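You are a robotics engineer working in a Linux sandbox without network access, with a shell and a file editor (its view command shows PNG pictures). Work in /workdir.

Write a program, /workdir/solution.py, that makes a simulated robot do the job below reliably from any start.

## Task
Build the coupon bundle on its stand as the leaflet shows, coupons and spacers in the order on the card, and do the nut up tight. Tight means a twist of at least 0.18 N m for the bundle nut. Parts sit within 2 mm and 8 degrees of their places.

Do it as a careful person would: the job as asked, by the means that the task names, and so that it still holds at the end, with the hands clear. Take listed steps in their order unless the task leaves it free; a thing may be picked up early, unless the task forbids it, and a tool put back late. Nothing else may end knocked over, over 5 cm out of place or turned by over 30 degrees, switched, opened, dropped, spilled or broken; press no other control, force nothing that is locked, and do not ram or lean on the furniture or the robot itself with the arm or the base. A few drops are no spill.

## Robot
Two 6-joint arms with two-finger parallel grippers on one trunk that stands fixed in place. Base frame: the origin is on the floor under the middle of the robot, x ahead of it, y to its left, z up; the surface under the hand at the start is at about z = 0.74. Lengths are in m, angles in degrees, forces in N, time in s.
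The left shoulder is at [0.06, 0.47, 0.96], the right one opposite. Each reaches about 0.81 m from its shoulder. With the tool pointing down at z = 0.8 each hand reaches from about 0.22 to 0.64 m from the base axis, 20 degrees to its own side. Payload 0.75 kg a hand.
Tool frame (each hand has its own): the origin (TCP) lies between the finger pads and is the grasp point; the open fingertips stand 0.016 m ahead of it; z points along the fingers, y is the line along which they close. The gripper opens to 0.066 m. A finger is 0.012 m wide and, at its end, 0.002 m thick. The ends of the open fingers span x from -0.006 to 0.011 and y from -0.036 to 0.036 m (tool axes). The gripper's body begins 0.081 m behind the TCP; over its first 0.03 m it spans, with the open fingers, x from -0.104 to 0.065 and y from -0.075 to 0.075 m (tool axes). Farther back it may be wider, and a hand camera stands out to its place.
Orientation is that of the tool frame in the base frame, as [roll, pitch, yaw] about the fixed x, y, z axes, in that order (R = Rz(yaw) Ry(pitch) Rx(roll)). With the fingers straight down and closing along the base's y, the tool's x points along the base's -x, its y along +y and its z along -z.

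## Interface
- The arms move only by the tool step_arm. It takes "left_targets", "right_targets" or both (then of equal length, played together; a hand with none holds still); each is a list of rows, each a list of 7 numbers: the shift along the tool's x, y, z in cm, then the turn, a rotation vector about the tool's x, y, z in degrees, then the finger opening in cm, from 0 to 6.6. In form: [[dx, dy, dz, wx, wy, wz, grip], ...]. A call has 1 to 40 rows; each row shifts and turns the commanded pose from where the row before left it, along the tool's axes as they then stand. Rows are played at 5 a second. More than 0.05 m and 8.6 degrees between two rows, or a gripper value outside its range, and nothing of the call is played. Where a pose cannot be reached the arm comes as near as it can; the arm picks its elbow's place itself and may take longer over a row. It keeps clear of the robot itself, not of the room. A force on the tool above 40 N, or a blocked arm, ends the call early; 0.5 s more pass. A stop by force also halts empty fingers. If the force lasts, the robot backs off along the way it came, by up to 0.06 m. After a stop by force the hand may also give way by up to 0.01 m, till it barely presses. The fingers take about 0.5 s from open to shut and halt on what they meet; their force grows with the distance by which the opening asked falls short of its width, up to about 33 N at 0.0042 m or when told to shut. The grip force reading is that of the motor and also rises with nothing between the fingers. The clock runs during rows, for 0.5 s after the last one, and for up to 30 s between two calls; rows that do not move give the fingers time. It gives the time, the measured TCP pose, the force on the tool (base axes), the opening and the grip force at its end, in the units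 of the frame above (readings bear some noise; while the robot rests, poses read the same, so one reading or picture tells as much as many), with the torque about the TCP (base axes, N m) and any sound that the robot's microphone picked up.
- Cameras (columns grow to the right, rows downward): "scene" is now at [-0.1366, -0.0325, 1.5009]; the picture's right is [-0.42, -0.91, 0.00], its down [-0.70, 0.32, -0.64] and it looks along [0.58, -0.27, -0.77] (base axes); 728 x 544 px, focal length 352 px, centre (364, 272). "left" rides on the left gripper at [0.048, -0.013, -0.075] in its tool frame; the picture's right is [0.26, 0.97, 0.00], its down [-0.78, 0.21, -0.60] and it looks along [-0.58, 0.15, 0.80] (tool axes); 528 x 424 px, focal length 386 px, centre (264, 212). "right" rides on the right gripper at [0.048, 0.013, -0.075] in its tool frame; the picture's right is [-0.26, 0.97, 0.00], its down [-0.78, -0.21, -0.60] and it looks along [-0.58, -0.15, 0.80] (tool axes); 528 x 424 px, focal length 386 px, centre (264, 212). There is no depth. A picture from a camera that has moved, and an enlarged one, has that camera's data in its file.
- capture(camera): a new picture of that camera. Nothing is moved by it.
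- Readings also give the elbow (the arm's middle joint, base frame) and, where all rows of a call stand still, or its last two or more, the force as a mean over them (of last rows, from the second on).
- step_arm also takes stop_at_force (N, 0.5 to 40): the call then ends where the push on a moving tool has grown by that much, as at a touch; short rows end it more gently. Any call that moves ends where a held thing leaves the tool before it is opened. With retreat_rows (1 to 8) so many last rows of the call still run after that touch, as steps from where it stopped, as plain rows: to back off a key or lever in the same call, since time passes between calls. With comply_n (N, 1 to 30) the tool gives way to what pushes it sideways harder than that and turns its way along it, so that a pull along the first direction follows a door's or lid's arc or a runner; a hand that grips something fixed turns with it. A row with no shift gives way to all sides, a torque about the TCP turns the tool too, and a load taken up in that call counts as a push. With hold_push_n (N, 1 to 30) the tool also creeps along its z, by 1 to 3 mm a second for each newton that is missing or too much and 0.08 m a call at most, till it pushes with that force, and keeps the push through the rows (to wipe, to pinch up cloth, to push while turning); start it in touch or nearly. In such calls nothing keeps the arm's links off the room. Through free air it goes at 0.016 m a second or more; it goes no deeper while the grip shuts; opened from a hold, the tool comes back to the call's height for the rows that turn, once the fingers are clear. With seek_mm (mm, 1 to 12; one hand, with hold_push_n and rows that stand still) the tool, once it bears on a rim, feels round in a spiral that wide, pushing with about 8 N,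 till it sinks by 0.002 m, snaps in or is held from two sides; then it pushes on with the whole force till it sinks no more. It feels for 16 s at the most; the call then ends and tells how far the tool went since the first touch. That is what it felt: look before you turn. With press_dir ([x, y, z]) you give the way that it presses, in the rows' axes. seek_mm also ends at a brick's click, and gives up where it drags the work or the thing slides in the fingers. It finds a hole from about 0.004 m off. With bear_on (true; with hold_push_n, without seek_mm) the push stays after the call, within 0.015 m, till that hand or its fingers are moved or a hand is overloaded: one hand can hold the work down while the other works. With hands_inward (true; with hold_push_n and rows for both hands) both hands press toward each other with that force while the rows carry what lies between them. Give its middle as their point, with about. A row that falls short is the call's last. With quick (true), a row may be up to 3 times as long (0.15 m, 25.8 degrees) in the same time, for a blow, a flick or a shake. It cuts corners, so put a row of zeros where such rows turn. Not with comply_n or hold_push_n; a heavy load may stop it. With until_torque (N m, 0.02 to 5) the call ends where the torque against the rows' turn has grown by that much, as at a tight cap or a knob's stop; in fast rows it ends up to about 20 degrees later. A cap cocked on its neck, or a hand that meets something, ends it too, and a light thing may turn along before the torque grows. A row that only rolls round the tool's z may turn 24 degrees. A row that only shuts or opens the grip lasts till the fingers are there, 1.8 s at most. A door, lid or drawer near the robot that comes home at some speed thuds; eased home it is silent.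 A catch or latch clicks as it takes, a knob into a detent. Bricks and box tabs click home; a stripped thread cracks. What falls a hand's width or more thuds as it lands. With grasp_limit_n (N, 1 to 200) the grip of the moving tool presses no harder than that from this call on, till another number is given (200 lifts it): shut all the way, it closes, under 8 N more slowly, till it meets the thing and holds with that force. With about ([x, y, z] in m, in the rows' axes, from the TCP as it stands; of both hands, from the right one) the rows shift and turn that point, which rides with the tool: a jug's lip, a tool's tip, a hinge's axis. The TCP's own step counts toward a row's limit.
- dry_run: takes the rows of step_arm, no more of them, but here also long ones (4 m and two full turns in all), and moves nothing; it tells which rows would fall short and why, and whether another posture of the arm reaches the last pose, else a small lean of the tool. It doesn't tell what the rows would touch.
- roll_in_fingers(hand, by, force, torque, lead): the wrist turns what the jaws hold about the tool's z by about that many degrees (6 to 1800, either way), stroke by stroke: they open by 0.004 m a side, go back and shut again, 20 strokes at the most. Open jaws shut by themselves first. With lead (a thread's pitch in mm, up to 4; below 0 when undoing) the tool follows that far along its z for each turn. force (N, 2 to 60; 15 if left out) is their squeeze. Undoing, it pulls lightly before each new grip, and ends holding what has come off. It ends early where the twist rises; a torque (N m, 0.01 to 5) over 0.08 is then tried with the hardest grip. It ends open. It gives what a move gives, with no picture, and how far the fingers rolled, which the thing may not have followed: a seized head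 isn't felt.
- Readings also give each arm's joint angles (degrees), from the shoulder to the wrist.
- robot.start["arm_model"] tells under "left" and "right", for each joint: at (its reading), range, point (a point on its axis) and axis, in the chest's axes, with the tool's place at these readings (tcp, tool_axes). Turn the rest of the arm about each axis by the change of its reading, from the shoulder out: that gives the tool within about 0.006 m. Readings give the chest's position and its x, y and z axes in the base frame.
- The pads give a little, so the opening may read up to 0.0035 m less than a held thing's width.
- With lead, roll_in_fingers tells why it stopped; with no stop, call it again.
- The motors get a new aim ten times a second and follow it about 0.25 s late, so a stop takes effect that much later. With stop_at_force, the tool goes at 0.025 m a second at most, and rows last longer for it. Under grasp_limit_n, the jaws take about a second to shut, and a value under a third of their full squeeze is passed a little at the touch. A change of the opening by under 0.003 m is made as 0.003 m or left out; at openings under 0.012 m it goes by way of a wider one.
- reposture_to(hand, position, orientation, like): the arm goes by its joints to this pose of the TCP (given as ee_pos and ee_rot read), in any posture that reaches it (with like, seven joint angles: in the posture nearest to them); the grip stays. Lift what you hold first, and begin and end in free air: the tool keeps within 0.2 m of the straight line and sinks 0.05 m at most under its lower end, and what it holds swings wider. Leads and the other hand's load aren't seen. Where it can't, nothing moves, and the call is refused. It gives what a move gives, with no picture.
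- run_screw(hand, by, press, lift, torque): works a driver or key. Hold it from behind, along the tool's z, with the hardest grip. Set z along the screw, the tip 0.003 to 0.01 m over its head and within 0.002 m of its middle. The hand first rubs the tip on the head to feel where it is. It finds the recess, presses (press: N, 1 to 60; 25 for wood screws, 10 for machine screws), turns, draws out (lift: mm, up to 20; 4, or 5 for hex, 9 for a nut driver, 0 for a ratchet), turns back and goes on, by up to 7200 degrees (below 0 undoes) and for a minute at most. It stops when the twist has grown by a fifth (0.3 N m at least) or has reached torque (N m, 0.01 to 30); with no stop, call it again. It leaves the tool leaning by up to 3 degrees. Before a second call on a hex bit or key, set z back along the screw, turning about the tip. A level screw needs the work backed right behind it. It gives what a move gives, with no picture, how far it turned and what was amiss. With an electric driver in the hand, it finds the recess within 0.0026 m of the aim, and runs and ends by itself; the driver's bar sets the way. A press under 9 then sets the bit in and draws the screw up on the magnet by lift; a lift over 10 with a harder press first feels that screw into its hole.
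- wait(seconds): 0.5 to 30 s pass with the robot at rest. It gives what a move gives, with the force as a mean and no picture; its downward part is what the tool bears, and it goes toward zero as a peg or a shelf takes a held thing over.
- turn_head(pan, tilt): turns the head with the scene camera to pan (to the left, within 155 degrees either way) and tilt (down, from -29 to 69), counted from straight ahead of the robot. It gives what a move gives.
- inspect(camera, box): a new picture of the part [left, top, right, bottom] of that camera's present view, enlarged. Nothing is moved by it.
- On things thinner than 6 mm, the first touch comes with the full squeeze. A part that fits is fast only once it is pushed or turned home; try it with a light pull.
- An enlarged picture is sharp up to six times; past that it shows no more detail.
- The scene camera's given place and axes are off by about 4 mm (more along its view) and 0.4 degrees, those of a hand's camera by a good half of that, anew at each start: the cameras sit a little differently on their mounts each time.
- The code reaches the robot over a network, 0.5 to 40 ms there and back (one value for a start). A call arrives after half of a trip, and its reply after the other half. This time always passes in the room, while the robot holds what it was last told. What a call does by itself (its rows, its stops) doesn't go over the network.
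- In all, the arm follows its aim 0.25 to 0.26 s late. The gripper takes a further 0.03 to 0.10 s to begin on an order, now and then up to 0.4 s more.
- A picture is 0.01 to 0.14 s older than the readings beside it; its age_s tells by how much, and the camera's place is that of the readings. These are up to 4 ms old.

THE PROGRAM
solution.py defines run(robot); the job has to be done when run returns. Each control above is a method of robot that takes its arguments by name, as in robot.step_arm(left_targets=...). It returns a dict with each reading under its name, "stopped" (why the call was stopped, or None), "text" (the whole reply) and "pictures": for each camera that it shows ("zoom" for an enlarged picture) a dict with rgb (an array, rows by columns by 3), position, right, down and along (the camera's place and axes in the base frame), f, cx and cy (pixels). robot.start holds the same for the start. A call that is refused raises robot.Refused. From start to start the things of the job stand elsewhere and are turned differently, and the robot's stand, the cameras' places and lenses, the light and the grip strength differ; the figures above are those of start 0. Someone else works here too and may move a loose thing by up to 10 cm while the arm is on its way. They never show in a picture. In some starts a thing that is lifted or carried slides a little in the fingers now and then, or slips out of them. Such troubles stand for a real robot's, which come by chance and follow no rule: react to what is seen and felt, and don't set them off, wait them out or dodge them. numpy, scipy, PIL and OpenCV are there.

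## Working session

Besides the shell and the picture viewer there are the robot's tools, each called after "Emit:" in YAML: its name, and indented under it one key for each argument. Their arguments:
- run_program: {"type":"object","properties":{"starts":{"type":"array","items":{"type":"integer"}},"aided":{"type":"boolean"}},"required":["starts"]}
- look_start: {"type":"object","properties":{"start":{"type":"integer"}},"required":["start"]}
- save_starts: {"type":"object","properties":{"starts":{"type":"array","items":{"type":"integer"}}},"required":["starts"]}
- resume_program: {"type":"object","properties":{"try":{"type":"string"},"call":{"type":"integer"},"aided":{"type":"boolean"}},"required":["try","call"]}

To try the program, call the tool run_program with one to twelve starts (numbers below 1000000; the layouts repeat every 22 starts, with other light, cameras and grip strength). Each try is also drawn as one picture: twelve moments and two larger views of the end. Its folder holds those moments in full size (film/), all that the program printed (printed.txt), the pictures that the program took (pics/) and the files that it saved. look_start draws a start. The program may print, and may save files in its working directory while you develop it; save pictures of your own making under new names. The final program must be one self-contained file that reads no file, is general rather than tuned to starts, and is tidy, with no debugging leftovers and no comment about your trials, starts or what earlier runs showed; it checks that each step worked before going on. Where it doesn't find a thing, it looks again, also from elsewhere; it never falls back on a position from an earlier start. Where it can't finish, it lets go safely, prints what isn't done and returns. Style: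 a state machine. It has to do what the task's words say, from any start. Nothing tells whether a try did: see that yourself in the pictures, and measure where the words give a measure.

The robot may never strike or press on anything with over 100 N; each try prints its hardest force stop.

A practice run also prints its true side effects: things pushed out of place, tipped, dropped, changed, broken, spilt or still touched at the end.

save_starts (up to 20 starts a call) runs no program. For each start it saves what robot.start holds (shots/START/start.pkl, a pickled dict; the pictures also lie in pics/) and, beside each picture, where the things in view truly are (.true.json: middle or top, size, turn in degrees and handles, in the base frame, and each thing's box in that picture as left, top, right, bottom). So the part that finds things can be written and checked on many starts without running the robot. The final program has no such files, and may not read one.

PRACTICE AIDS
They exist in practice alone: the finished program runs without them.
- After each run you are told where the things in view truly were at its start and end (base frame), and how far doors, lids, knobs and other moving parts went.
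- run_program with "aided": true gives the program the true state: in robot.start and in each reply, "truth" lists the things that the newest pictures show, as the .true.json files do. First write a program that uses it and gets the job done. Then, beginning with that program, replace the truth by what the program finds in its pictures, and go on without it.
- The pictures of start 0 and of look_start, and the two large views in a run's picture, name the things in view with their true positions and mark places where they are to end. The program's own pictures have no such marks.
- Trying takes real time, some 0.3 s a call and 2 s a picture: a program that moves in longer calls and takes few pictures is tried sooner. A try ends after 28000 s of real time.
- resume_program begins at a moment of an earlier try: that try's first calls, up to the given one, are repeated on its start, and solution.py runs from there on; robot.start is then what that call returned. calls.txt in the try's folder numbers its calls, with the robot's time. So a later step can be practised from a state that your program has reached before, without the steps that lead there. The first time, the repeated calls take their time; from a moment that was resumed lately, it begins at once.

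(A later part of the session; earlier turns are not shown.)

```bash
cd /workdir && cat src/c_vision.py src/e_chain.py
```

```text
# ---------------------------------------------------------------- fitting shapes to pictures

class View:
    """A picture, with its camera's pose and the (shape, pose) pairs known to stand in the way."""

    def __init__(self, picture, camera=None, blockers=()):
        if camera is None:
            camera = camera_pose(picture)
        self.camera, self.eye, self.blockers = camera, camera[:3, 3], list(blockers)
        self.focal, self.centre = picture['f'], np.array([picture['cx'], picture['cy']]) - 0.5
        self.rgb = np.asarray(picture['rgb'])
        self.size = np.array(self.rgb.shape[1::-1])
        self.image = cv2.GaussianBlur(np.log(self.rgb.astype(np.float32) + 12), (0, 0), 0.7)
        self.edge_maps = None

    def within(self, frame):
        """The same view in the axes of another frame."""
        view, back = copy.copy(self), inv(frame)
        view.camera, view.eye = back @ self.camera, apply(back, self.eye)
        view.blockers = [(shape, back @ place) for shape, place in self.blockers]
        return view

    def local(self, points):
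        return (np.asarray(points) - self.eye) @ self.camera[:3, :3]

    def pixels(self, points):
        local = self.local(points)
        return self.centre + self.focal * local[..., :2] / np.maximum(local[..., 2:], MM)

    def at_height(self, pixels, z):
        flat = (np.asarray(pixels) - self.centre) / self.focal
        rays = flat @ self.camera[:3, :2].T + self.camera[:3, 2]
        return self.eye + rays * (z - self.eye[2]) / rays[..., 2:]

    def scale(self, point):
        """Pixels per metre at a point."""
        return self.focal / max(self.local(point)[2], MM)

    def inside(self, pixels, border=3):
        return ((pixels > border) & (pixels < self.size - 1 - border)).all(-1)

    def free(self, points):
        free = np.ones(len(points), bool)
        for shape, frame in self.blockers:
            back = inv(frame)
            free &= ~shape.hides(apply(back, points), apply(back, self.eye), 0.5 * MM)
        return free

    def sample(self, pixels):
        grid = pixels.reshape(len(pixels), -1, 2).astype(np.float32)
        values = cv2.remap(self.image, grid, None, cv2.INTER_LINEAR, borderMode=cv2.BORDER_REPLICATE)
        return values.reshape(*pixels.shape[:-1], 3)

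    def edges(self, shape, frame):
        """The shape's visible edge points in space and in the picture, with their normals there."""
        points, directions = shape.edges(apply(inv(frame), self.eye))
        points = apply(frame, points)
        pixels = self.pixels(points)
        tangents = self.pixels(points + 0.1 * MM * directions @ frame[:3, :3].T) - pixels
        normals = tangents[:, ::-1] * [-1, 1] / (norm(tangents, axis=1)[:, None] + 1e-9)
        seen = self.inside(pixels) & self.free(points)
        return points[seen], pixels[seen], normals[seen]

    def match(self, pixels, normals, reach):
        """How far along its normal the likeliest edge lies from each pixel, and how clear it is."""
        steps = np.arange(-reach - 1, reach + 1.01, 0.5)
        tangents = normals[:, ::-1] * [-1, 1]
        across = pixels[:, None] + steps[:, None] * normals[:, None]
        profile = np.mean([self.sample(across + k * tangents[:, None]) for k in (-2, -1, 0, 1, 2)], axis=0)
        slope, steps = norm(profile[:, 2:] - profile[:, :-2], axis=2), steps[2:-2]
        before, here, after = slope[:, :-2], slope[:, 1:-1], slope[:, 2:]
        merit = ((here >= after) & (here > before)) * here / (here + 0.06) * np.exp(-0.5 * (steps / reach) ** 2)
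        rows, best = np.arange(len(pixels)), merit.argmax(1)
        before, here, after = before[rows, best], here[rows, best], after[rows, best]
        offsets = steps[best] + 0.25 * (before - after) / np.minimum(before - 2 * here + after, -1e-6)
        return offsets.clip(-reach - 1, reach + 1), (merit.max(1) > 0) * here ** 2 / (here ** 2 + 0.04 ** 2)

    def edge_map(self, sector):
        """How clearly an edge of one of 12 directions passes near each pixel, at half size."""
        if self.edge_maps is None:
            dx, dy = (cv2.Sobel(self.image, -1, k, 1 - k, scale=1 / 8) for k in (1, 0))
            slopes = [norm(dx * np.cos(a) + dy * np.sin(a), axis=2) for a in np.arange(12) * np.pi / 12]
            self.edge_maps = []
            for k in range(12):
                clear = np.maximum(slopes[k] - 2 * slopes[k - 6], 0) / (slopes[k] + 0.025)
                spread = cv2.dilate(clear.astype(np.float32), np.ones((3, 3)))
                self.edge_maps.append(cv2.GaussianBlur(spread, (0, 0), 0.8)[::2, ::2])
        return self.edge_maps[sector]


def camera_pose(picture):
    axes = np.array([picture['right'], picture['down'], picture['along']]).T
    return pose(Rotation.from_matrix(axes).as_matrix(), picture['position'])


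class Fit:
    """A shape's pose, the share of its edges that the pictures bear out, and the pose's covariance."""

    def __init__(self, frame, score=0.0, count=0, covariance=None):
        self.pose, self.score, self.count, self.covariance = frame, score, count, covariance


def refine(views, shape, start, spread, reaches=(5, 3, 2, 1.5, 1.5), prior=None):
    """Fits a pose to the edges near it. spread is its doubt beforehand: x, y, z in mm, turns in degrees."""
    stiffness = np.diag(1 / (np.array(spread) * np.repeat([MM, np.pi / 180], 3)) ** 2)
    prior, frame = start if prior is None else prior, start
    for reach in reaches:
        slopes, offsets, clearness = [], [], []
        for view in views:
            points, pixels, normals = view.edges(shape, frame)
            if len(points) < 8:
                continue
            offset, clear = view.match(pixels, normals, reach)
            local = view.local(points)
            slope = np.c_[normals, -(normals * local[:, :2]).sum(1) / local[:, 2]] * view.focal / local[:, 2:]
            slope = slope @ view.camera[:3, :3].T
            slopes.append(np.c_[slope, np.cross(points - frame[:3, 3], slope)])
            offsets.append(offset)
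            clearness.append(clear)
        if not slopes:
            return Fit(frame)
        slopes, offsets, clearness = np.vstack(slopes), np.concatenate(offsets), np.concatenate(clearness)
        step = np.zeros(6)
        for width in (reach, reach / 2, reach / 3, reach / 3):
            weights = clearness / (1 + ((offsets - slopes @ step) / width) ** 2) ** 2 / max(1.0, reach / 2) ** 2
            covariance = inv(slopes.T @ (slopes * weights[:, None]) + stiffness)
            step = covariance @ (slopes.T @ (weights * offsets) + stiffness @ difference(prior, frame))
        frame = moved(frame, step)
    score = np.mean(clearness * np.exp(-0.5 * ((offsets - slopes @ step) / 0.6) ** 2))
    return Fit(frame, score, len(offsets), covariance)


def polish(views, shape, fit, spread, prior=None):
    """Tries the fit again from both sides of the direction in which it is least sure."""
    units = np.repeat([1, shape.radius], 3)
    weak = np.linalg.eigh(fit.covariance * np.outer(units, units))[1][:, -1] / units
    points = views[0].edges(shape, fit.pose)[0]
    nudged = apply(moved(fit.pose, 1e-4 * weak) @ inv(fit.pose), points)
    weak *= 1e-4 / norm(views[0].pixels(nudged) - views[0].pixels(points), axis=1).max()
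    prior = fit.pose if prior is None else prior
    tries = [refine(views, shape, moved(fit.pose, k * weak), spread, (3, 2, 1.5, 1.5), prior) for k in (-12, -8, -4, 4, 8, 12)]
    return max([fit] + tries, key=lambda entry: entry.score)


def search(view, shape, guesses, radius, most):
    """Slides each guessed pose over the picture by up to radius and gives the best places found."""
    found = []
    for guess in guesses:
        blockers, view.blockers = view.blockers, []
        _, pixels, normals = view.edges(shape, guess)
        view.blockers = blockers
        if len(pixels) < 8:
            continue
        reach = int(radius * view.scale(guess[:3, 3]) / 2) + 1
        sectors = np.round(np.arctan2(normals[:, 1], normals[:, 0]) * 12 / np.pi).astype(int) % 12
        total = np.zeros((2 * reach + 1, 2 * reach + 1), np.float32)
        for (u, v), sector in zip(np.round(pixels / 2).astype(int), sectors):
            left, top = max(reach - u, 0), max(reach - v, 0)
            patch = view.edge_map(sector)[v - reach + top:v + reach + 1, u - reach + left:u + reach + 1]
            total[top:top + len(patch), left:left + patch.shape[1]] += patch
        rows, columns = np.nonzero(total == cv2.dilate(total, np.ones((7, 7))))
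        for k in np.argsort(-total[rows, columns])[:most]:
            place = view.at_height(view.pixels(guess[:3, 3]) + 2 * (np.array([columns[k], rows[k]]) - reach), guess[2, 3])
            found.append((total[rows[k], columns[k]] / len(pixels), pose(guess[:3, :3], place)))
    return [frame for _, frame in sorted(found, key=lambda entry: -entry[0])[:most]]



def locate(view, shape, guesses, radius, spread, most=3):
    """The best fit within radius of any of the guessed poses."""
    fits = [refine([view], shape, frame, spread, (12, 8, 5, 3, 2, 1.5)) for frame in search(view, shape, guesses, radius, most)]
    best = max(fits, key=lambda fit: fit.score, default=Fit(guesses[0]))
    return polish([view], shape, best, spread) if best.count else best


def window(view, points):
    """The box in a view's picture, of the picture's own proportions, that holds these points."""
    pixels = view.pixels(points).clip(0, view.size)
    half = view.size / 2 * np.clip((np.ptp(pixels, axis=0) / view.size).max(), 1 / 6, 1)
    middle = ((pixels.min(0) + pixels.max(0)) / 2).clip(half, view.size - half)
    return [int(round(value)) for value in np.r_[middle - half, middle + half]]


def surroundings(shape, frame, margin):
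    """Points that enclose a shape with a margin."""
    return (apply(frame, shape.corners)[:, None] + margin * np.vstack([np.eye(3), -np.eye(3)])).reshape(-1, 3)


# ---------------------------------------------------------------- arms

MOVING_JOINTS = [0, 1, 3, 4, 5, 6]
DOWN = turn('y', 180)
WIDE = 0.066


class Chain:
    """An arm's six moving joints, as the robot describes them at the start."""

    def __init__(self, model, chest):
        column = lambda name: np.array(model[name], float)[MOVING_JOINTS]
        self.at, self.limits, self.points = np.radians(column('at')), np.radians(column('range')), column('point') + chest
        self.axes = column('axis') / norm(column('axis'), axis=1)[:, None]
        self.skews = np.array([np.cross(np.eye(3), axis) for axis in self.axes])
        self.tool = pose(Rotation.from_matrix(np.transpose(model['tool_axes'])).as_matrix(), np.add(model['tcp'], chest))
        self.shoulder = self.points[1]
        self.wrist = apply(inv(self.tool), self.points[4])

    def forward(self, joints):
        """The tool's pose and its derivative by the joints."""
        angles = (joints - self.at)[:, None, None]
        rotations = np.eye(3) + np.sin(angles) * self.skews + (1 - np.cos(angles)) * self.skews @ self.skews
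        frame, axes, points = np.eye(4), [], []
        for rotation, axis, point in zip(rotations, self.axes, self.points):
            axes.append(frame[:3, :3] @ axis)
            points.append(apply(frame, point))
            frame = frame @ pose(rotation, point - rotation @ point)
        frame = frame @ self.tool
        return frame, np.hstack([np.cross(axes, frame[:3, 3] - np.array(points)), axes]).T

    def solve(self, goal, joints):
        for _ in range(25):
            frame, slopes = self.forward(joints)
            error = difference(goal, frame)
            if np.abs(error).max() < 1e-6:
                break
            step = np.linalg.solve(slopes.T @ slopes + 1e-6 * np.eye(6), slopes.T @ error)
            joints = joints + step * min(1, 0.4 / np.abs(step).max())
        return joints

    def posture(self, goal):
        """The joints for a pose, elbow up and well within their ranges, or None."""
        outward = apply(goal, self.wrist) - self.shoulder
        if not 0.2 < norm(outward) < 0.592:
            return None
        sense, bearing = self.axes[0, 2], np.degrees(np.arctan2(outward[1], outward[0]))
        waist, roll = np.radians([sense * bearing, sense * wrap(bearing - yaw_of(goal @ DOWN))])
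        joints = self.solve(goal, np.array([waist, 0.4, 1.2, 0, 1.4, roll]))
        joints[5] = wrap(joints[5], 2 * np.pi)
        within = (joints > self.limits[:, 0] + 0.15).all() and (joints < self.limits[:, 1] - 0.15).all()
        found = np.abs(difference(goal, self.forward(joints)[0])).max() < 1e-4
        return joints if found and within and joints[2] > 0.25 and joints[4] > 0.3 else None
```

```bash
cd /workdir && cat src/f_arm.py
```

```text
class Setback(Exception):
    """A step did not work out."""


class Link:
    """The robot's controls, with the latest readings kept."""

    def __init__(self, robot):
        self.robot, self.readings = robot, robot.start

    def call(self, control, **arguments):
        try:
            reply = getattr(self.robot, control)(**arguments)
        except self.robot.Refused as refusal:
            raise Setback(f'{control} was refused: {refusal}') from refusal
        if 'left_ee_pos' in reply:
            self.readings = reply
        return reply

    def picture(self, camera, part=None):
        if part is None:
            return self.call('capture', camera=camera)['pictures'][camera]
        return self.call('inspect', camera=camera, box=part)['pictures']['zoom']


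class Lead:
    """How far each soft joint has to be aimed past its goal: a sag and a friction, learnt while moving."""

    def __init__(self):
        self.terms = np.radians([[0, 0.25], [-2.15, 1.45], [-2.15, 1.5], [0, 0.15], [0, 0.12], [0, 0.33]])
        self.covariance = np.array([np.diag(np.radians([s, s]) ** 2) for s in (0.1, 0.3, 0.4, 0.05, 0.05, 0.1)])
        self.sense = np.zeros(6)
        self.weights = np.zeros((6, 2))

    def advance(self, step, levers):
        self.sense = np.clip(self.sense + step / np.radians(0.04), -1, 1)
        self.weights = levers[:, None] * np.c_[np.ones(6), self.sense]
        return (self.terms * self.weights).sum(1)

    def learn(self, shortfall, travelled):
        drift = np.radians(0.03 + 0.15 * min(travelled, 1)) * np.array([0.5, 2.5, 3, 0.5, 0.5, 0.5])
        for joint in np.nonzero(np.abs(self.sense) == 1)[0]:
            weights, covariance = self.weights[joint], self.covariance[joint] + np.diag([1, 0.3]) * drift[joint] ** 2
            noise = np.radians([0.08, 0.08, 0.15, 0.2, 0.2, 0.2][joint])
            gain = covariance @ weights / (weights @ covariance @ weights + noise ** 2)
            self.terms[joint] += gain * np.clip(shortfall[joint], -0.012, 0.012)
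            self.covariance[joint] = covariance - np.outer(gain, weights @ covariance)
        self.terms[:, 1] = self.terms[:, 1].clip(0, None)


class Arm:
    """One arm with its gripper and camera. Poses are true ones, corrected for the joints' offsets."""

    def __init__(self, link, side):
        start = link.readings
        self.link, self.side = link, side
        self.chain = Chain(start['arm_model'][side], np.array(start['chest position']))
        self.offsets, self.lead = np.zeros(6), Lead()
        self.mount = inv(self.read_pose) @ camera_pose(start['pictures'][side])
        self.lens = View(start['pictures'][side], self.mount)
        self.command, self.in_step = self.read_pose, False
        self.opening = WIDE
        self.sightings = []
        self.rest = shift(0.24, np.sign(self.chain.shoulder[1]) * 0.55, 1.05) @ DOWN

    def reading(self, name):
        return self.link.readings[f'{self.side}_{name}']

    @property
    def read_pose(self):
        return pose(Rotation.from_euler('xyz', self.reading('ee_rot'), degrees=True).as_matrix(), self.reading('ee_pos'))

    @property
    def joints(self):
        return self.chain.solve(self.read_pose, np.radians(self.reading('joint angles'))[MOVING_JOINTS]) + self.offsets

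    @property
    def pose(self):
        return self.chain.forward(self.joints)[0]

    @property
    def width(self):
        return self.reading('gripper_width')

    def posture(self, goal):
        return self.chain.posture(goal)

    # ------------------------------------------------ moving

    def levers(self, joints):
        """The load on each joint: the hand's level distance for shoulder and elbow, else one."""
        frame, slopes = self.chain.forward(joints)
        heights = (slopes[:3].T + np.cross(slopes[3:].T, frame[:3, :3] @ (0.6 * self.chain.wrist)))[:, 2]
        return np.r_[1, np.abs(heights[1:3]), 1, 1, 1]

    def rows_to(self, aim):
        step = difference(aim, self.command)
        count = int(max(norm(step[:3]) / 0.048, norm(step[3:]) / np.radians(8.4))) + 1
        rows = []
        for _ in range(count):
            shifted, turned = (step / count).reshape(2, 3) @ self.command[:3, :3]
            rows.append([*(100 * shifted), *np.degrees(turned), 100 * self.opening])
            self.command = moved(self.command, step / count)
        return rows

    def play(self, rows):
        for first in range(0, len(rows), 40):
            reply = self.link.call('step_arm', **{f'{self.side}_targets': np.array(rows[first:first + 40]).tolist()})
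            if reply['stopped']:
                self.lose_step()
                raise Setback(f'the {self.side} arm stopped: {reply["stopped"]}')

    def still(self, count):
        return [[0, 0, 0, 0, 0, 0, 100 * self.opening]] * count

    def lose_step(self):
        """Notes that the commanded pose is now known only roughly."""
        joints = self.joints
        self.command = self.chain.forward(joints - self.offsets + self.lead.advance(0, self.levers(joints)))[0]
        self.in_step = False

    def regain_step(self):
        """Sets the commanded pose anew. The hand has to be in free air."""
        if not self.in_step:
            angles = Rotation.from_matrix(self.command[:3, :3]).as_euler('xyz', degrees=True)
            self.link.call('reposture_to', hand=self.side, position=self.command[:3, 3].tolist(), orientation=angles.tolist(),
                           like=list(self.reading('joint angles')))
            self.in_step = True

    def follow(self, frames, free=True):
        """Goes through these poses, one a row. Only moves in free air teach about the joints."""
        start = joints = self.joints
        rows = []
        for frame in frames:
            before, joints = joints, self.chain.solve(frame, joints)
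            lead = self.lead.advance(joints - before, self.levers(joints))
            rows += self.rows_to(self.chain.forward(joints - self.offsets + lead)[0])
        self.play(rows + self.still(1))
        if free:
            self.lead.learn(joints - self.joints, np.abs(joints - start).max())

    def trace(self, corners, speed, free=True):
        """Goes through some poses from the present one, with a soft start and end."""
        corners = [self.pose] + list(corners)
        steps = [difference(after, before) for before, after in zip(corners, corners[1:])]
        ends = np.cumsum([0] + [max(norm(step[:3]) / speed, norm(step[3:]) / np.radians(36), 1e-6) for step in steps])
        ramp = min(3, int(ends[-1] * 5) + 1)
        paces = np.convolve(np.ones(int(ends[-1] * 5) + 1), np.ones(ramp))
        at = np.interp(np.cumsum(paces) / paces.sum() * ends[-1], ends, np.arange(len(ends)))
        legs = np.minimum(at.astype(int), len(steps) - 1)
        self.follow([moved(corners[leg], steps[leg] * (share - leg)) for leg, share in zip(legs, at)], free)

    def line(self, goal, speed=0.08, free=True):
        self.trace([goal], speed, free)

    def settle(self, goal, tolerance, point=(0, 0, 0), tries=5):
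        """Corrects the hand till a point that rides with it is within a (level, upright) tolerance."""
        for attempt in itertools.count():
            error = apply(goal, point) - apply(self.pose, point)
            done = norm(error[:2]) < tolerance[0] and abs(error[2]) < tolerance[1]
            if done or attempt == tries:
                return done
            self.line(goal)

    def travel(self, goal, obstacles, load=None, speed=0.2):
        """Goes to a pose over whatever is in the way, with the held (shape, pose in the tool) if any."""
        self.regain_step()
        start, first, last = self.pose, self.joints, self.posture(goal)
        if last is None:
            raise Setback(f'a pose is out of the {self.side} arm\'s reach')
        bodies = [(gripper(round(self.width / MM)), np.eye(4))] + ([load] if load else [])
        shares = np.linspace(0, 1, int(max(apart(goal, start) / 0.03, np.abs(last - first).max() / 0.2)) + 2)
        frames = []
        for share in shares:
            rotation = self.chain.forward(first + share * (last - first))[0][:3, :3]
            frame = pose(rotation, start[:3, 3] + share * (goal - start)[:3, 3])
            while frame[2, 3] < 1.05 and min(clearance(shape, frame @ held, obstacles) for shape, held in bodies) < 0.02:
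                frame = shift(0, 0, 0.01) @ frame
            frames.append(frame)
        heights = np.array([frame[2, 3] for frame in frames])
        for before, after in itertools.combinations(range(len(frames)), 2):
            heights[before:after + 1] = np.maximum(heights[before:after + 1], np.linspace(heights[before], heights[after], after + 1 - before))
        frames = [self.within_reach(shift(0, 0, z - frame[2, 3]) @ frame) for frame, z in zip(frames, heights)]
        self.trace(frames + [goal], speed)

    def within_reach(self, frame):
        outward = apply(frame, self.chain.wrist) - self.chain.shoulder
        return shift(-outward * max(1 - 0.592 / norm(outward), 0)) @ frame

    def set_fingers(self, opening):
        self.opening = float(np.clip(opening, 0, WIDE))
        self.play(self.still(2))

    # ------------------------------------------------ looking

    def look(self, points=None, blockers=(), gap=None):
        """A view from the hand's camera, enlarged to the given points if any."""
        tool = self.pose
        part = None if points is None else window(self.lens, apply(inv(tool), points))
        hand = Shape(gripper(round((gap or self.width) / MM)).solids[:2], 2.0)
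        return View(self.link.picture(self.side, part), tool @ self.mount, [(hand, tool), *blockers])

    def calibrate_camera(self):
        """Finds the camera's true place on the gripper from the fingertips that it sees."""
        view, shape = View(self.link.picture(self.side), self.mount), fingertips(self.width)
        guesses = [shift(-view.eye / norm(view.eye) * depth * MM) for depth in range(-9, 12, 3)]
        fit = locate(view, shape, guesses, 0.008, (6, 6, 8, 0.3, 0.3, 0.3), 5)
        if fit.score > 0.62:
            self.mount = inv(fit.pose) @ self.mount
            self.lens.camera, self.lens.eye = self.mount, self.mount[:3, 3]
        return fit.score > 0.62

    def calibrate_joints(self, places):
        """Finds the offsets with which all sightings show the stand upright and still at each of its places."""
        def poses(values):
            return [moved(place, np.array([x, y, 0, 0, 0, yaw])) for place, (x, y, yaw) in zip(places, values[6:].reshape(-1, 3))]

        def misfits(values):
            stands, middle = poses(values), shift(0, 0, 0.06)
            errors = [difference(self.chain.forward(joints + values[:6])[0] @ seen @ middle, stands[place] @ middle)
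                      for joints, seen, place in self.sightings]
            doubts = np.r_[np.radians([0.6, 0.5, 1.0, 2.0, 3.0, 3.0]), np.tile([0.008, 0.008, 0.1], len(places))]
            return np.r_[np.ravel(errors / np.repeat([0.7 * MM, np.radians(0.35)], 3)), values / doubts]

        values = least_squares(misfits, np.r_[self.offsets, np.zeros(3 * len(places))], loss='soft_l1', f_scale=2, x_scale=0.01).x
        self.offsets = values[:6]
        return poses(values)[-1]
```

```bash
cd /workdir && cat src/g_plan.py src/h_job.py
```

```text
# ---------------------------------------------------------------- things and grasps

class Thing:
    """A loose part, named by its colour and kind."""

    def __init__(self, name, shape, frame):
        self.name, self.shape, self.pose = name, shape, frame

    @property
    def round(self):
        return self.shape in (SPACER, NUT)

    @property
    def span(self):
        """The width between the jaws."""
        return 2 * self.shape.corners[:, 0].max()


class Layout:
    """Where the things on the table are."""

    def __init__(self, stand, parts, trays, back):
        self.stand, self.parts, self.trays, self.stack = stand, parts, trays, []
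        self.back = (Shape([box((0, 100), (-700, 700), (0, 300))], 4.0), shift(back, 0, TABLE))

    @property
    def bundle(self):
        return loaded_stand(tuple(part.shape for part in self.stack))

    @property
    def stack_height(self):
        return FOOT + sum(part.shape.height for part in self.stack)

    def obstacles(self, but=None):
        """All that rises above the table and the trays."""
        things = [(part.shape, part.pose) for part in self.parts if part is not but]
        return things + [(PLINTH, shift(0, 0, TABLE))] + ([] if but is STAND else [(self.bundle, self.stand)])

    def has_room(self, tool, opening, margin, but):
        """Whether the gripper keeps a margin from all but one thing. It may come right down on table and trays."""
        hand = gripper(round(opening / MM))
        return (apply(tool, hand.corners)[:, 2].min() > TABLE - 0.1 * MM
                and clearance(hand, shift(0, 0, margin) @ tool, self.trays) > margin - 0.1 * MM
                and clearance(hand, tool, self.obstacles(but) + [self.back]) > margin)


class Grasp:
    """A way to hold a thing: which of its like poses is gripped, and the tool's pose on that."""

    def __init__(self, arm, twin, grip, opening, cost):
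        self.arm, self.twin, self.grip, self.opening, self.cost = arm, twin, grip, opening, cost

    def tool(self, frame):
        return frame @ self.twin @ self.grip

    def outlook(self, frame):
        """The pose from which the thing is looked at before it is taken."""
        return self.tool(frame) @ shift(0.015, 0, -0.055)


def grip_pose(lean, low):
    """The tool on a thing at the origin, closing along x and leaning toward -y, with its lowest corner at a height."""
    sine = np.sin(np.radians(lean))
    height = low + (5 - 3.6 * abs(sine)) * abs(sine) * MM
    return shift(0, 0, height) @ turn('z', 90) @ DOWN @ turn('y', -lean) @ shift(-(3.4 + 3.6 * sine) * MM, 0, -16 * MM)


def strain(arm, frames):
    """How awkward some poses are for an arm. It is infinite if one is out of reach."""
    worst = 0.0
    for frame in frames:
        joints = arm.posture(frame)
        if joints is None:
            return np.inf
        stretch = norm(apply(frame, arm.chain.wrist) - arm.chain.shoulder)
        worst = max(worst, 0.3 * joints[5] ** 2 + 0.5 * joints[3] ** 2 + 50 * max(stretch - 0.56, 0))
    return worst


def first_with_room(grasps, layout, frame, but):
    grasps = sorted((grasp for grasp in grasps if grasp.cost < np.inf), key=lambda grasp: grasp.cost)
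    for margin in (10 * MM, 4 * MM):
        for grasp in grasps:
            if all(layout.has_room(tool, opening, margin, but)
                   for tool, opening in ((grasp.tool(frame), grasp.opening), (grasp.outlook(frame), WIDE))):
                return grasp
    return None


def threading_grasp(arms, layout, part):
    """A grasp with which one arm can take a part and put it on the stud, or None."""
    if part.shape is NUT:
        grips = [(shift(0, 0, 4 * MM) @ turn('z', 90) @ DOWN @ shift(0, 0, -16 * MM), 0)]
    elif part.shape is SPACER:
        grips = [(grip_pose(lean, MM), lean / 12) for lean in (14, 20, 27, 34, 41)]
    else:
        low = max(-3 * MM, TABLE + 0.3 * MM - part.pose[2, 3])
        grips = [(grip_pose(lean, low), abs(lean - 10) / 12) for lean in (-10, 0, 10, 20, 30, 40)]
    grasps = []
    for arm, (grip, cost) in itertools.product(arms, grips):
        cost += strain(arm, [layout.stand @ shift(0, 0, z) @ grip for z in (0.16, 0.06)])
        for yaw in range(0, 360, 15 if part.round else 180) if cost < np.inf else ():
            grasp = Grasp(arm, turn('z', yaw), grip, min(part.span + 14 * MM, WIDE), cost)
            grasp.cost += strain(arm, [grasp.tool(part.pose), grasp.outlook(part.pose)])
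            grasps.append(grasp)
    return first_with_room(grasps, layout, part.pose, part)


def carrying_grasp(arms, layout, spot):
    """A grasp on the stud with which one arm can carry the stand to a spot, or None."""
    grasps = []
    for arm, lean, yaw in itertools.product(arms, (0, 12, 24, 34, 42), range(0, 360, 15)):
        grasp = Grasp(arm, turn('z', yaw), grip_pose(lean, 0.103), 26 * MM, lean / 12)
        grasp.cost += strain(arm, [grasp.tool(layout.stand), grasp.outlook(layout.stand)])
        if grasp.cost < np.inf:
            grasp.cost += strain(arm, [grasp.tool(spot), grasp.outlook(spot)])
            grasps.append(grasp)
    grasps = [grasp for grasp in grasps if grasp.cost < np.inf and layout.has_room(grasp.tool(spot), WIDE, 0.02, STAND)]
    return first_with_room(grasps, layout, layout.stand, STAND)


def work_spots(layout):
    """Free places for the stand between the two arms, the roomiest first."""
    things = layout.trays + [(part.shape, part.pose) for part in layout.parts]
    rated = []
    for x, y in itertools.product((0.27, 0.29, 0.31, 0.33), np.arange(-0.09, 0.091, 0.03)):
        spot = upright(x, y, TABLE, -90)
        nearest = min(apart(part.pose, spot) for part in layout.parts)
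        if clearance(STAND, spot, things) > 0.02:
            rated.append((min(nearest, 0.15) - 0.3 * abs(y) - 0.3 * abs(x - 0.31), spot))
    return [spot for _, spot in sorted(rated, key=lambda entry: -entry[0])]


def viewpoint(target, yaw, lean, height):
    """The tool's pose at a height above a point that lies in the middle of its camera's view."""
    rotation = turn('z', yaw) @ DOWN @ turn('y', -lean)
    ray, camera = apply(rotation, (-0.48, 0, 0.88)), apply(rotation, (0.048, 0, -0.075))
    return shift(target + ray * (height + camera[2]) / ray[2] - camera) @ rotation


# ---------------------------------------------------------------- the job

GOOD = 0.55
LOOSE = (10, 10, 10, 3, 3, 5)


class Job:
    """A state machine: each state is a method that returns the next one."""

    def __init__(self, robot):
        self.link = Link(robot)
        self.arms = [Arm(self.link, side) for side in ('left', 'right')]
        self.layout = self.order = None
        self.places = []
        self.part = self.grasp = self.held = None

    def run(self):
        state = self.prepare
        while state:
            self.note(state.__name__)
            state = state()

    def note(self, *words):
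        print(f'{self.link.readings["time"]:6.1f}', *words)

    # ------------------------------------------------ helpers

    def park(self, arm):
        if apart(arm.pose, arm.rest) > 0.05:
            arm.travel(arm.rest, self.layout.obstacles() if self.layout else [], speed=0.22)

    def take_turn(self, arm):
        """Gets the other arm out of the way."""
        for other in self.arms:
            if other is not arm:
                self.park(other)

    def find_stand(self, arm, doubt, blockers=(), gap=None):
        """Fits the stand in a new picture, allowing for a doubt of some millimetres in its place."""
        shape, guess = self.layout.bundle, self.layout.stand
        view = arm.look(surroundings(shape, guess, doubt * MM), blockers, gap)
        tilts = (-doubt / 7, 0, doubt / 7) if doubt > 8 else (0,)
        guesses = [guess @ shift(0, 0, z * MM) @ turn('xyz', (a, b, c)) for a, b, c, z in itertools.product(tilts, repeat=4)]
        fit = locate(view, shape, guesses, doubt * MM, LOOSE, 5 if doubt > 8 else 2)
        self.note('stand', round(fit.score, 2), difference(fit.pose, guess) * np.repeat([1000, 57.3], 3))
        return fit

    def sight_stand(self, arm, count):
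        """Looks at the stand from several sides, which also shows how the arm's joints are off."""
        outward = self.layout.stand[:3, 3] - arm.chain.shoulder
        bearing, seen = np.degrees(np.arctan2(outward[1], outward[0])), 0
        for yaw, lean in ((0, 10), (65, 10), (110, 0), (-65, 10), (0, 30), (-110, 0), (30, 22), (-30, 22), (0, 20), (20, 36), (-20, 36)):
            goal = viewpoint(self.layout.stand[:3, 3] + 0.06 * UP, bearing + yaw, lean, 0.11)
            if seen == count or arm.posture(goal) is None or not self.layout.has_room(goal, WIDE, 0.025, None):
                continue
            arm.travel(goal, self.layout.obstacles())
            known = [place for _, _, place in arm.sightings]
            fit = self.find_stand(arm, 8 if known.count(len(self.places) - 1) > 1 else 16 if known else 28)
            if fit.score > GOOD:
                arm.sightings.append((arm.joints - arm.offsets, inv(arm.pose) @ fit.pose, len(self.places) - 1))
                self.layout.stand = arm.calibrate_joints(self.places)
                self.note('offsets', np.degrees(arm.offsets))
                seen += 1
        if seen < 2:
            raise Setback('the stand is not where it was seen')

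    def find_held(self):
        """Measures how the part lies in the fingers."""
        arm, shape = self.grasp.arm, self.part.shape
        view = arm.look(surroundings(shape, arm.pose @ self.held, 6 * MM), gap=self.part.span).within(arm.pose)
        fit = locate(view, shape, [self.held], 5 * MM, (3, 0.4, 3, 1.5, 4, 1.5))
        self.note('held', round(fit.score, 2), difference(fit.pose, self.held) * np.repeat([1000, 57.3], 3), arm.width)
        if fit.score < 0.45:
            raise Setback(f'the {self.part.name} is not seen in the fingers')
        self.held = fit.pose

    def above(self, height):
        """The tool's pose that holds the part on the stud's axis at a height over the stand's underside."""
        return self.layout.stand @ shift(0, 0, height) @ inv(self.held)

    # ------------------------------------------------ states

    def prepare(self):
        for arm in self.arms:
            self.note(arm.side, arm.calibrate_camera(), arm.mount[:3, 3] * 1000)
            self.park(arm)
        return self.survey

    def fetch_stand(self):
        layout = self.layout
        for spot in work_spots(layout):
            grasp = carrying_grasp(self.arms, layout, spot)
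            if grasp:
                break
        else:
            raise Setback('there is no way to bring the stand between the arms')
        arm = grasp.arm
        self.note(arm.side, 'to', spot[:2, 3], 'cost', grasp.cost)
        self.places.append(layout.stand)
        self.sight_stand(arm, 3)
        arm.travel(grasp.outlook(layout.stand), layout.obstacles())
        arm.set_fingers(grasp.opening)
        tool = grasp.tool(layout.stand)
        arm.line(tool @ shift(0, 0, -0.02))
        arm.line(tool)
        arm.settle(tool, (1.5 * MM, 2 * MM))
        arm.set_fingers(0)
        self.note('stud', arm.width)
        if not 2 * MM < arm.width < 8 * MM:
            raise Setback('the stud was missed')
        unloaded, held = arm.lead.terms.copy(), inv(arm.pose) @ layout.stand
        lifted = arm.within_reach(shift(0, 0, 0.03) @ arm.pose)
        self.note('lift', arm.settle(lifted, (8 * MM, 5 * MM), tries=6), np.degrees(arm.lead.terms).T)
        things = layout.obstacles(STAND) + layout.trays
        arm.travel(shift(0, 0, 0.025) @ spot @ inv(held), things, (STAND, held), 0.1)
        arm.line(spot @ inv(held), 0.04)
        arm.lead.terms = unloaded
        arm.line(spot @ inv(held), 0.02, free=False)
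        self.note('down', difference(arm.pose, spot @ inv(held)) * np.repeat([1000, 57.3], 3))
        arm.set_fingers(grasp.opening)
        layout.stand = spot
        self.places.append(spot)
        arm.line(shift(0, 0, 0.04) @ arm.pose)
        arm.set_fingers(WIDE)
        self.sight_stand(arm, 4)
        other = self.arms[self.arms[0] is arm]
        self.take_turn(other)
        self.sight_stand(other, 5)
        return self.choose

    def choose(self):
        layout = self.layout
        name = self.order[len(layout.stack)]
        for part in layout.parts:
            grasp = threading_grasp(self.arms, layout, part) if part.name == name else None
            if grasp:
                self.part, self.grasp = part, grasp
                self.note(name, grasp.arm.side, part.pose[:3, 3], 'lean', round(tilt_of(grasp.grip @ DOWN)), 'cost', round(grasp.cost, 1))
                return self.pick
        raise Setback(f'no grasp for the {name}')

    def pick(self):
        part, grasp, arm = self.part, self.grasp, self.grasp.arm
        self.take_turn(arm)
        arm.travel(grasp.outlook(part.pose), self.layout.obstacles())
        view = arm.look(surroundings(part.shape, part.pose, 14 * MM))
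        fit = locate(view, part.shape, [part.pose], 14 * MM, (10, 10, 5, 1.5, 1.5, 5))
        self.note('part', round(fit.score, 2), difference(fit.pose, part.pose) * np.repeat([1000, 57.3], 3))
        if fit.score < GOOD:
            raise Setback(f'the {part.name} is not where it was seen')
        part.pose = fit.pose if tilt_of(fit.pose) > 6 else upright(*fit.pose[:3, 3], yaw_of(fit.pose))
        tool = grasp.tool(part.pose)
        arm.opening = grasp.opening
        arm.line(shift(0, 0, 0.016) @ tool)
        arm.settle(shift(0, 0, 0.016) @ tool, (1.5 * MM, 4 * MM))
        arm.line(tool, 0.04)
        arm.settle(tool, (1.8 * MM, 1.0 * MM), tries=2)
        self.note('at part', difference(arm.pose, tool) * np.repeat([1000, 57.3], 3))
        arm.set_fingers(part.span - 8 * MM)
        if abs(arm.width - part.span + 1.5 * MM) > 3 * MM:
            raise Setback(f'the {part.name} was missed')
        self.held = inv(arm.pose) @ part.pose @ grasp.twin
        self.held[1, 3] = 0
        self.layout.parts.remove(part)
        arm.line(arm.within_reach(shift(0, 0, 0.04) @ arm.pose))
        self.find_held()
        return self.align

    def align(self):
        arm, layout = self.grasp.arm, self.layout
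        arm.travel(self.above(STAND.height + 0.04), layout.obstacles(), (self.part.shape, self.held))
        self.find_held()
        fit = self.find_stand(arm, 8, [(self.part.shape, arm.pose @ self.held)], self.part.span)
        if fit.score < 0.45:
            raise Setback('the stand is not where it was seen')
        top = apply(fit.pose, STAND.height * UP)
        layout.stand = upright(*(top - STAND.height * UP), yaw_of(fit.pose))
        return self.thread

    def thread(self):
        arm, layout, point = self.grasp.arm, self.layout, self.held[:3, 3]
        height = lambda: apply(inv(layout.stand) @ arm.pose, point) * 1000
        for attempt in range(3):
            arm.line(self.above(STAND.height + 10 * MM), 0.05)
            self.note('near', height())
            arm.line(self.above(STAND.height + 4 * MM), 0.03)
            self.note('hover', height())
            for _ in range(5):
                if arm.settle(self.above(STAND.height + 4 * MM), (0.8 * MM, 2 * MM), point, 1):
                    break
                self.note('  fix', height())
            self.note('set', height())
            arm.line(self.above(STAND.height - 7 * MM), 0.02, free=False)
            self.note('in', height())
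            if height()[2] < 1000 * STAND.height - 3.5:
                break
        else:
            raise Setback(f'the {self.part.name} does not go on the stud')
        opening = min(self.part.span + 7 * MM, WIDE)
        lowest = STAND.height - 0.02
        while lowest > layout.stack_height + 3 * MM and clearance(gripper(round(opening / MM)), self.above(lowest - 2 * MM), layout.obstacles()) > 2 * MM:
            lowest -= 2 * MM
        lowest = max(lowest, layout.stack_height + 2 * MM)
        arm.line(self.above(max(lowest, STAND.height - 0.022)), 0.025, free=False)
        self.note('past', height())
        arm.line(self.above(lowest), 0.04, free=False)
        self.note('low', height(), lowest * 1000, layout.stack_height * 1000)
        arm.set_fingers(opening)
        arm.line(self.above(STAND.height + 0.04), 0.07)
        arm.set_fingers(WIDE)
        return self.check

    def check(self):
        arm, layout, part = self.grasp.arm, self.layout, self.part
        height = layout.stack_height
        layout.stack.append(part)
        fit = self.find_stand(arm, 8)
        seat = fit.pose @ shift(0, 0, height)
        view = arm.look(surroundings(part.shape, seat, 8 * MM), [(Shape(STAND.solids[1:], 2), fit.pose)])
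        found = locate(view, part.shape, [seat], 3 * MM, (1, 1, 3, 2, 2, 3))
        self.note('seat', round(found.score, 2), difference(found.pose, seat) * np.repeat([1000, 57.3], 3))
        return self.choose if len(layout.stack) < len(self.order) else None


def run(robot):
    Job(robot).run()
```

```bash
cd /workdir && for f in build.py aided.py record.py rec.py replay.py dev.py truth.py t_plan.py t_map.py p_survey.py t_track.py; do echo "#### $f"; cat tools/$f; done; ls runs | tr '\n' ' '; ls shots | tr '\n' ' '
```

```text
#### build.py
import sys,glob
src=''.join(open(f).read() for f in sorted(glob.glob('/workdir/src/[a-y]_*.py')))
for extra in sys.argv[1:]: src+='\n\n'+open(f'/workdir/tools/{extra}.py').read()
compile(src,'solution.py','exec'); open('/workdir/solution.py','w').write(src); print(len(src.splitlines()),'lines')
#### aided.py
import pickle, traceback, time
np.set_printoptions(suppress=True, linewidth=200, precision=2)
ORDER = ['end plate','plastic spacer','copper coupon','brass spacer','bronze coupon','brass spacer','brass coupon','plastic spacer','blued steel coupon','steel spacer','cast iron coupon','steel spacer','aluminium coupon','plastic spacer','end plate']
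def layout_from(T):
    parts=[]; trays=[]; stand=None
    for t in T:
        n=t['name']; sh=SPACER if n.endswith(' spacer') else COUPON if n.endswith('coupon') else END_PLATE if n=='end plate' else NUT if n=='bundle nut' else None
        if sh: parts.append(Thing(n,sh,upright(*t['centre'],t['yaw'])@shift(0,0,-sh.height/2)))
        elif n=='coupon stand': stand=upright(*t['centre'][:2],TABLE,t['yaw'])
        elif n=='spacer board': trays.append((BOARD,upright(*t['centre'][:2],TABLE,t['yaw'])))
    pl=[p for p in parts if not p.round]
    if pl: trays.append((RACK,upright(*np.mean([p.pose[:2,3] for p in pl],0),TABLE,90+np.mean([wrap(yaw_of(p.pose),180) for p in pl]))))
    return Layout(stand,parts,trays,max(0.745,max(p.pose[0,3] for p in parts)+0.055))
def aided_survey(self):
    self.link.call('turn_head',pan=-5,tilt=43)
    T={}; v=View(self.link.picture('scene'))
    for x,y in itertools.product((0.36,0.63),(0.15,-0.15,-0.5)):
        for t in self.link.call('inspect',camera='scene',box=window(v,np.array([[x,y-.22,.75],[x,y+.22,.75]])))['truth']: T[(t['name'],*np.round(t['centre'],2))]=t
    self.layout=layout_from(T.values()); self.order=ORDER[:COUNT]
    self.note(len(self.layout.parts),'parts')
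    return self.fetch_stand
aided_survey.__name__='survey'
Job.survey=aided_survey
COUNT=4
#### record.py
import pickle, traceback, time
np.set_printoptions(suppress=True, linewidth=200, precision=2)
class Recorder:
    def __init__(s, robot): s.r=robot; s.start=robot.start; s.Refused=robot.Refused; s.log=[]
    def __getattr__(s, name):
        def call(**kw):
            try: r=getattr(s.r,name)(**kw)
            except s.r.Refused as e:
                s.log.append((name,kw,str(e))); raise
            s.log.append((name,kw,{**r,'pictures':{c:{k:v for k,v in p.items() if k!='rgb'} for c,p in r.get('pictures',{}).items()}})); return r
        return call
def run(robot):
    rec=Recorder(robot); t0=time.process_time(); t1=time.time()
    try: Job(rec).run()
    except Exception: print(traceback.format_exc()[-1500:])
    print('cpu',round(time.process_time()-t0),'wall',round(time.time()-t1),'calls',len(rec.log))
    pickle.dump((rec.start,rec.log),open('rec.pkl','wb'))
#### rec.py
exec(open('/workdir/tools/dev.py').read())
def loadrec(run):
    start,log=pickle.load(open(f'/workdir/runs/{run}/rec.pkl','rb'))
    fs=iter([f for f in sorted(glob.glob(f'/workdir/runs/{run}/pics/*.png'),key=lambda f:int(os.path.basename(f).split('_')[0])) if not os.path.basename(f).startswith('000')])
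    for name,kw,r in log:
        if isinstance(r,dict):
            for c,p in r['pictures'].items(): p['file']=next(fs)
    return start,log
if __name__=='__main__' and len(sys.argv)>3 and sys.argv[0].endswith('rec.py'):
    start,log=loadrec(sys.argv[1])
    for i,(name,kw,r) in enumerate(log):
        if isinstance(r,str): print(i,name,r); continue
        if 'time' in r and float(sys.argv[2])<=r['time']<=float(sys.argv[3]):
            h='left' if 'left_targets' in kw or kw.get('hand')=='left' else 'right'
            if h+'_ee_pos' in r: print(i+1,r['time'],name,h[0],len(kw.get(h+'_targets',[])),r[h+'_ee_pos'],r[h+'_ee_rot'],'F',r[h+'_contact_force'],'M',r[h+'_moment'],r[h+'_gripper_width'],r[h+'_grasp_force'],r['stopped'] or '',[l for l in r['text'].split('\n') if not l.startswith(('left_','right_','time','chest','head','truth'))] if len(sys.argv)>4 else '')
            else: print(i+1,r['time'],name,[p['file'].split('/')[-1] for p in r['pictures'].values()])
#### replay.py
"""replay.py RUN t0 t1 [filter] : replays a recorded try through the code in the run's folder (or src) and draws the fits"""
import sys,os,io,contextlib
exec(open('/workdir/tools/rec.py').read().split("if __name__")[0])
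class End(BaseException): pass
class Replay:
    class Refused(Exception): pass
    def __init__(s,run): s.start,s.log=loadrec(run); s.i=0; s.t=0
    def __getattr__(s,name):
        def call(**kw):
            if s.i>=len(s.log) or s.t>s.t1: raise End
            n,k,r=s.log[s.i]; s.i+=1
            if n!=name: print('MISMATCH',s.i,n,name); raise End
            if isinstance(r,str): raise s.Refused(r)
            s.t=r.get('time',s.t)
            return {**r,'pictures':{c:{**p,'rgb':np.array(Image.open(p['file']).convert('RGB'))} for c,p in r['pictures'].items()}}
        return call
def fits_of(run,t1=1e9,verbose=False):
    cache=f'/workdir/runs/{run}/fits.pkl'
    G={'__name__':'sol'}; code=[f for f in(f'/workdir/runs/{run}/solution.py','/workdir/solution.py') if os.path.exists(f)][0]
    exec(compile(open(code).read(),code,'exec'),G); rp=Replay(run); rp.t1=t1; F=[]; old=G['locate']
    def locate(view,shape,guesses,*a,**k):
        f=old(view,shape,guesses,*a,**k); view.edge_maps=None
        fr=sys._getframe(1); F.append(dict(t=rp.t,view=view,shape=shape,guess=guesses[0],fit=f,by=fr.f_code.co_name+'<'+fr.f_back.f_code.co_name,args=a)); return f
    G['locate']=locate; job=G['Job'](rp)
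    with contextlib.redirect_stdout(sys.stdout if verbose else io.StringIO()):
        try: job.run()
        except End: pass
        except Exception as e: print('EXC',repr(e),file=sys.stderr)
    return F,job,G
if __name__=='__main__':
    F,job,G=fits_of(sys.argv[1],float(sys.argv[3])); key=sys.argv[4] if len(sys.argv)>4 else ''
    F=[f for f in F if float(sys.argv[2])<=f['t']<=float(sys.argv[3]) and any(k in f['by'] for k in key.split(','))][:20]
    sc=0.75 if len(F)>9 else 1
    show([overlay(f['view'],[(f['shape'],f['fit'].pose)],sc*528/f['view'].size[0],f"{f['t']} {f['by']} {f['fit'].score:.2f}") for f in F],4 if len(F)>9 else 3)
#### dev.py
import sys,glob,pickle,json,time,os
sys.path.insert(0,'/workdir/tools')
for f in sorted(glob.glob('/workdir/src/[a-y]_*.py')): exec(compile(open(f).read(),f,'exec'))
from mont import mont
from PIL import Image
np.set_printoptions(suppress=True,linewidth=200,precision=3)
def loadpic(path):
    d=json.load(open(path[:-4]+'.json')); d['rgb']=np.array(Image.open(path).convert('RGB')); return d
def runpics(run):
    log=[l for l in pickle.load(open(f'/workdir/runs/{run}/log.pkl','rb')) if l['pics']]
    fs=[f for f in sorted(glob.glob(f'/workdir/runs/{run}/pics/*.png')) if not os.path.basename(f).startswith('000')]
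    assert len(fs)==len(log),(len(fs),len(log))
    for f,l in zip(fs,log): l['file']=f
    return log
def readpose(st,h): return pose(Rotation.from_euler('xyz',st[h+'_ee_rot'],degrees=True).as_matrix(),st[h+'_ee_pos'])
def overlay(view,items,scale=1,text='',crop=None,gamma=0.8):
    im=(255*(view.rgb/255.)**gamma).astype(np.uint8)
    im=cv2.resize(im,None,fx=scale,fy=scale,interpolation=cv2.INTER_CUBIC if scale>=1 else cv2.INTER_AREA).copy()
    for shape,fr in items:
        P,U,N=view.edges(shape,fr)
        if len(U)==0: continue
        o,c=view.match(U,N,1.5)
        for u,k in zip(U,c*(abs(o)<0.8)):
            cv2.circle(im,tuple(np.round(((u+0.5)*scale-0.5)*16).astype(int)),12,(0,255,0) if k>0.5 else (255,0,0),-1,cv2.LINE_AA,4)
    if crop is not None:
        u,v,r=[int(c*scale) for c in crop]; im=cv2.copyMakeBorder(im,r,r,r,r,cv2.BORDER_CONSTANT)[max(v,0):max(v,0)+2*r,max(u,0):max(u,0)+2*r].copy()
    for i,t in enumerate(text.split('\n')): cv2.putText(im,t,(3,12+13*i),0,0.42,(255,255,0))
    return im
def show(ims,cols,name='a'): Image.fromarray(mont(ims,cols)).save(f'/workdir/view/{name}.png')
#### truth.py
import pickle,glob,numpy as np,os,sys
sys.path.insert(0,'/workdir/tools')
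def truth(lay):
    things={}
    for f in glob.glob('/workdir/runs/01[24]_start*/log.pkl'):
        if int(f.split('start')[1].split('/')[0])%22!=lay: continue
        for l in pickle.load(open(f,'rb')):
            for t in l['reply'].get('truth',[]): things[(t['name'],tuple(np.round(t['centre'],2)))]=t
    from layouts import layout
    for t in layout(lay):
        if not any(k[0]==t['name'] and np.linalg.norm(np.array(v['centre'])-t['centre'])<0.005 for k,v in things.items()): things[(t['name'],tuple(np.round(t['centre'],2)))]=t
    return list(things.values())
if __name__=='__main__':
  for lay in range(12):
    T=truth(lay); print(lay,len(T),[(t['name'][:6],t['centre'][:2],t['yaw'],t['tilt']) for t in T if t['name'] in('order card','leaflet','beaker','retained sample bottle')])
  print({t['name']:(t['size'],t['foot_top_z']) for t in T if t['name'] in('order card','leaflet','beaker','retained sample bottle')})
#### t_plan.py
exec(open('/workdir/tools/dev.py').read()); exec(open('/workdir/tools/aided.py').read())
from truth import truth
class R: pass
for lay in range(22):
    r=R(); r.start=pickle.load(open(f'/workdir/shots/{lay}/start.pkl','rb')); job=Job(r); L=layout_from(truth(lay)); t0=time.time()
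    for spot in work_spots(L):
        g=carrying_grasp(job.arms,L,spot)
        if g: break
    out=[]
    L.stand=spot
    for p in L.parts:
        k=threading_grasp(job.arms,L,p); out.append(p.name[:3]+p.name.split()[-1][0]+':'+(k.arm.side[0]+'%d'%round(tilt_of(k.grip@DOWN)) if k else 'NONE'))
    print(lay,spot[:2,3],g and (g.arm.side[0],round(tilt_of(g.grip@DOWN))),' '.join(sorted(out,key=lambda s:s[3])),round(time.time()-t0))
#### t_map.py
exec(open('/workdir/tools/dev.py').read()); exec(open('/workdir/tools/aided.py').read())
from truth import truth
def draw(L,text='',extra=()):
    im=np.full((250,400,3),235,np.uint8); px=lambda P:np.c_[200-(P[:,1]+0.12)*360,250-(P[:,0]-0.17)*360].round().astype(np.int32)
    for y in(.47,-.47):
        cv2.circle(im,tuple(px(np.array([[.06,y]]))[0]),int(.57*360),(150,150,255),1,cv2.LINE_AA)
    for (sh,f),c in [(t,(150,190,150)) for t in L.trays]+[((p.shape,p.pose),(0,0,0) if p.shape is NUT else (200,80,0)) for p in L.parts]+[((STAND,L.stand),(60,60,200))]+[(e,(255,0,255)) for e in extra]:
        cv2.fillConvexPoly(im,cv2.convexHull(px(apply(f,sh.corners))),c)
    cv2.putText(im,text,(3,12),0,0.45,(0,0,0)); cv2.rectangle(im,(0,0),(399,249),(0,0,0)); return im
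if __name__=='__main__':
    ims=[]
    for lay in range(22):
        L=layout_from(truth(lay)); d=[norm(L.stand[:2,3]-[.06,y]) for y in(.47,-.47)]
        if min(d)>0.565: ims.append(draw(L,f'{lay}: {d[0]:.3f} {d[1]:.3f}'))
    show(ims,4)
#### p_survey.py
def probe(self):
    self.link.call('turn_head',pan=-5,tilt=43)
    v=View(self.link.picture('scene'))
    for x,y in itertools.product((0.36,0.65),(0.36,0.02,-0.32,-0.62)):
        self.link.picture('scene',window(v,np.array([[x+a,y+b,TABLE] for a in(-.17,.17) for b in(-.18,.18)])))
    self.link.picture('scene',window(v,np.array([[.75,y,z] for y in(-.15,.6) for z in(.74,1.02)])))
Job.survey=probe
#### t_track.py
exec(open('/workdir/tools/rec.py').read())
from lib0 import qread
def track(run):
    start,log=loadrec(run); out=[]
    K={h:Chain(start['arm_model'][h],np.array(start['chest position'])) for h in('left','right')}; cmd={h:readpose(start,h) for h in K}
    for i,(name,kw,r) in enumerate(log):
        if isinstance(r,str): continue
        if name=='reposture_to': cmd[kw['hand']]=pose(Rotation.from_euler('xyz',kw['orientation'],degrees=True).as_matrix(),kw['position'])
        for h in K:
            if name=='step_arm' and h+'_targets' in kw:
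                for row in kw[h+'_targets']: cmd[h]=cmd[h]@pose(Rotation.from_rotvec(row[3:6],degrees=True).as_matrix(),np.array(row[:3])/100)
                T=readpose(r,h)
                if r['stopped']: cmd[h]=T
                q=K[h].solve(T,qread(r,h)); qc=K[h].solve(cmd[h],q); J=K[h].forward(q)[1]
                out.append(dict(i=i+1,t=r['time'],h=h,q=q,qc=qc,tau=J.T@np.r_[r[h+'_contact_force'],r[h+'_moment']],T=T,r=r,J=J))
    return out
if __name__=='__main__':
    for o in track(sys.argv[1]):
        if float(sys.argv[2])<=o['t']<=float(sys.argv[3]): print(o['i'],o['t'],o['h'][0],'z %.4f'%o['T'][2,3],'q',np.degrees(o['q']).round(1),'e',np.degrees(o['qc']-o['q']).round(2),'tau',o['tau'].round(2))
002_start1 004_start0 005_start5 006_start5 007_start5 008_start0 008_start1 008_start5 009_start5 010_start5 011_start5 012_start22 012_start23 012_start24 012_start25 012_start26 012_start27 012_start28 012_start29 012_start30 012_start31 012_start32 012_start33 013_start11 013_start24 013_start29 013_start5 014_start11 014_start24 014_start5 015_start1 015_start7 016_start12 016_start13 016_start14 016_start15 016_start16 016_start17 016_start18 016_start19 016_start20 016_start21 0 1 10 11 12 13 14 15 16 17 18 19 2 20 21 22 23 3 4 5 6 7 8 9 
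```

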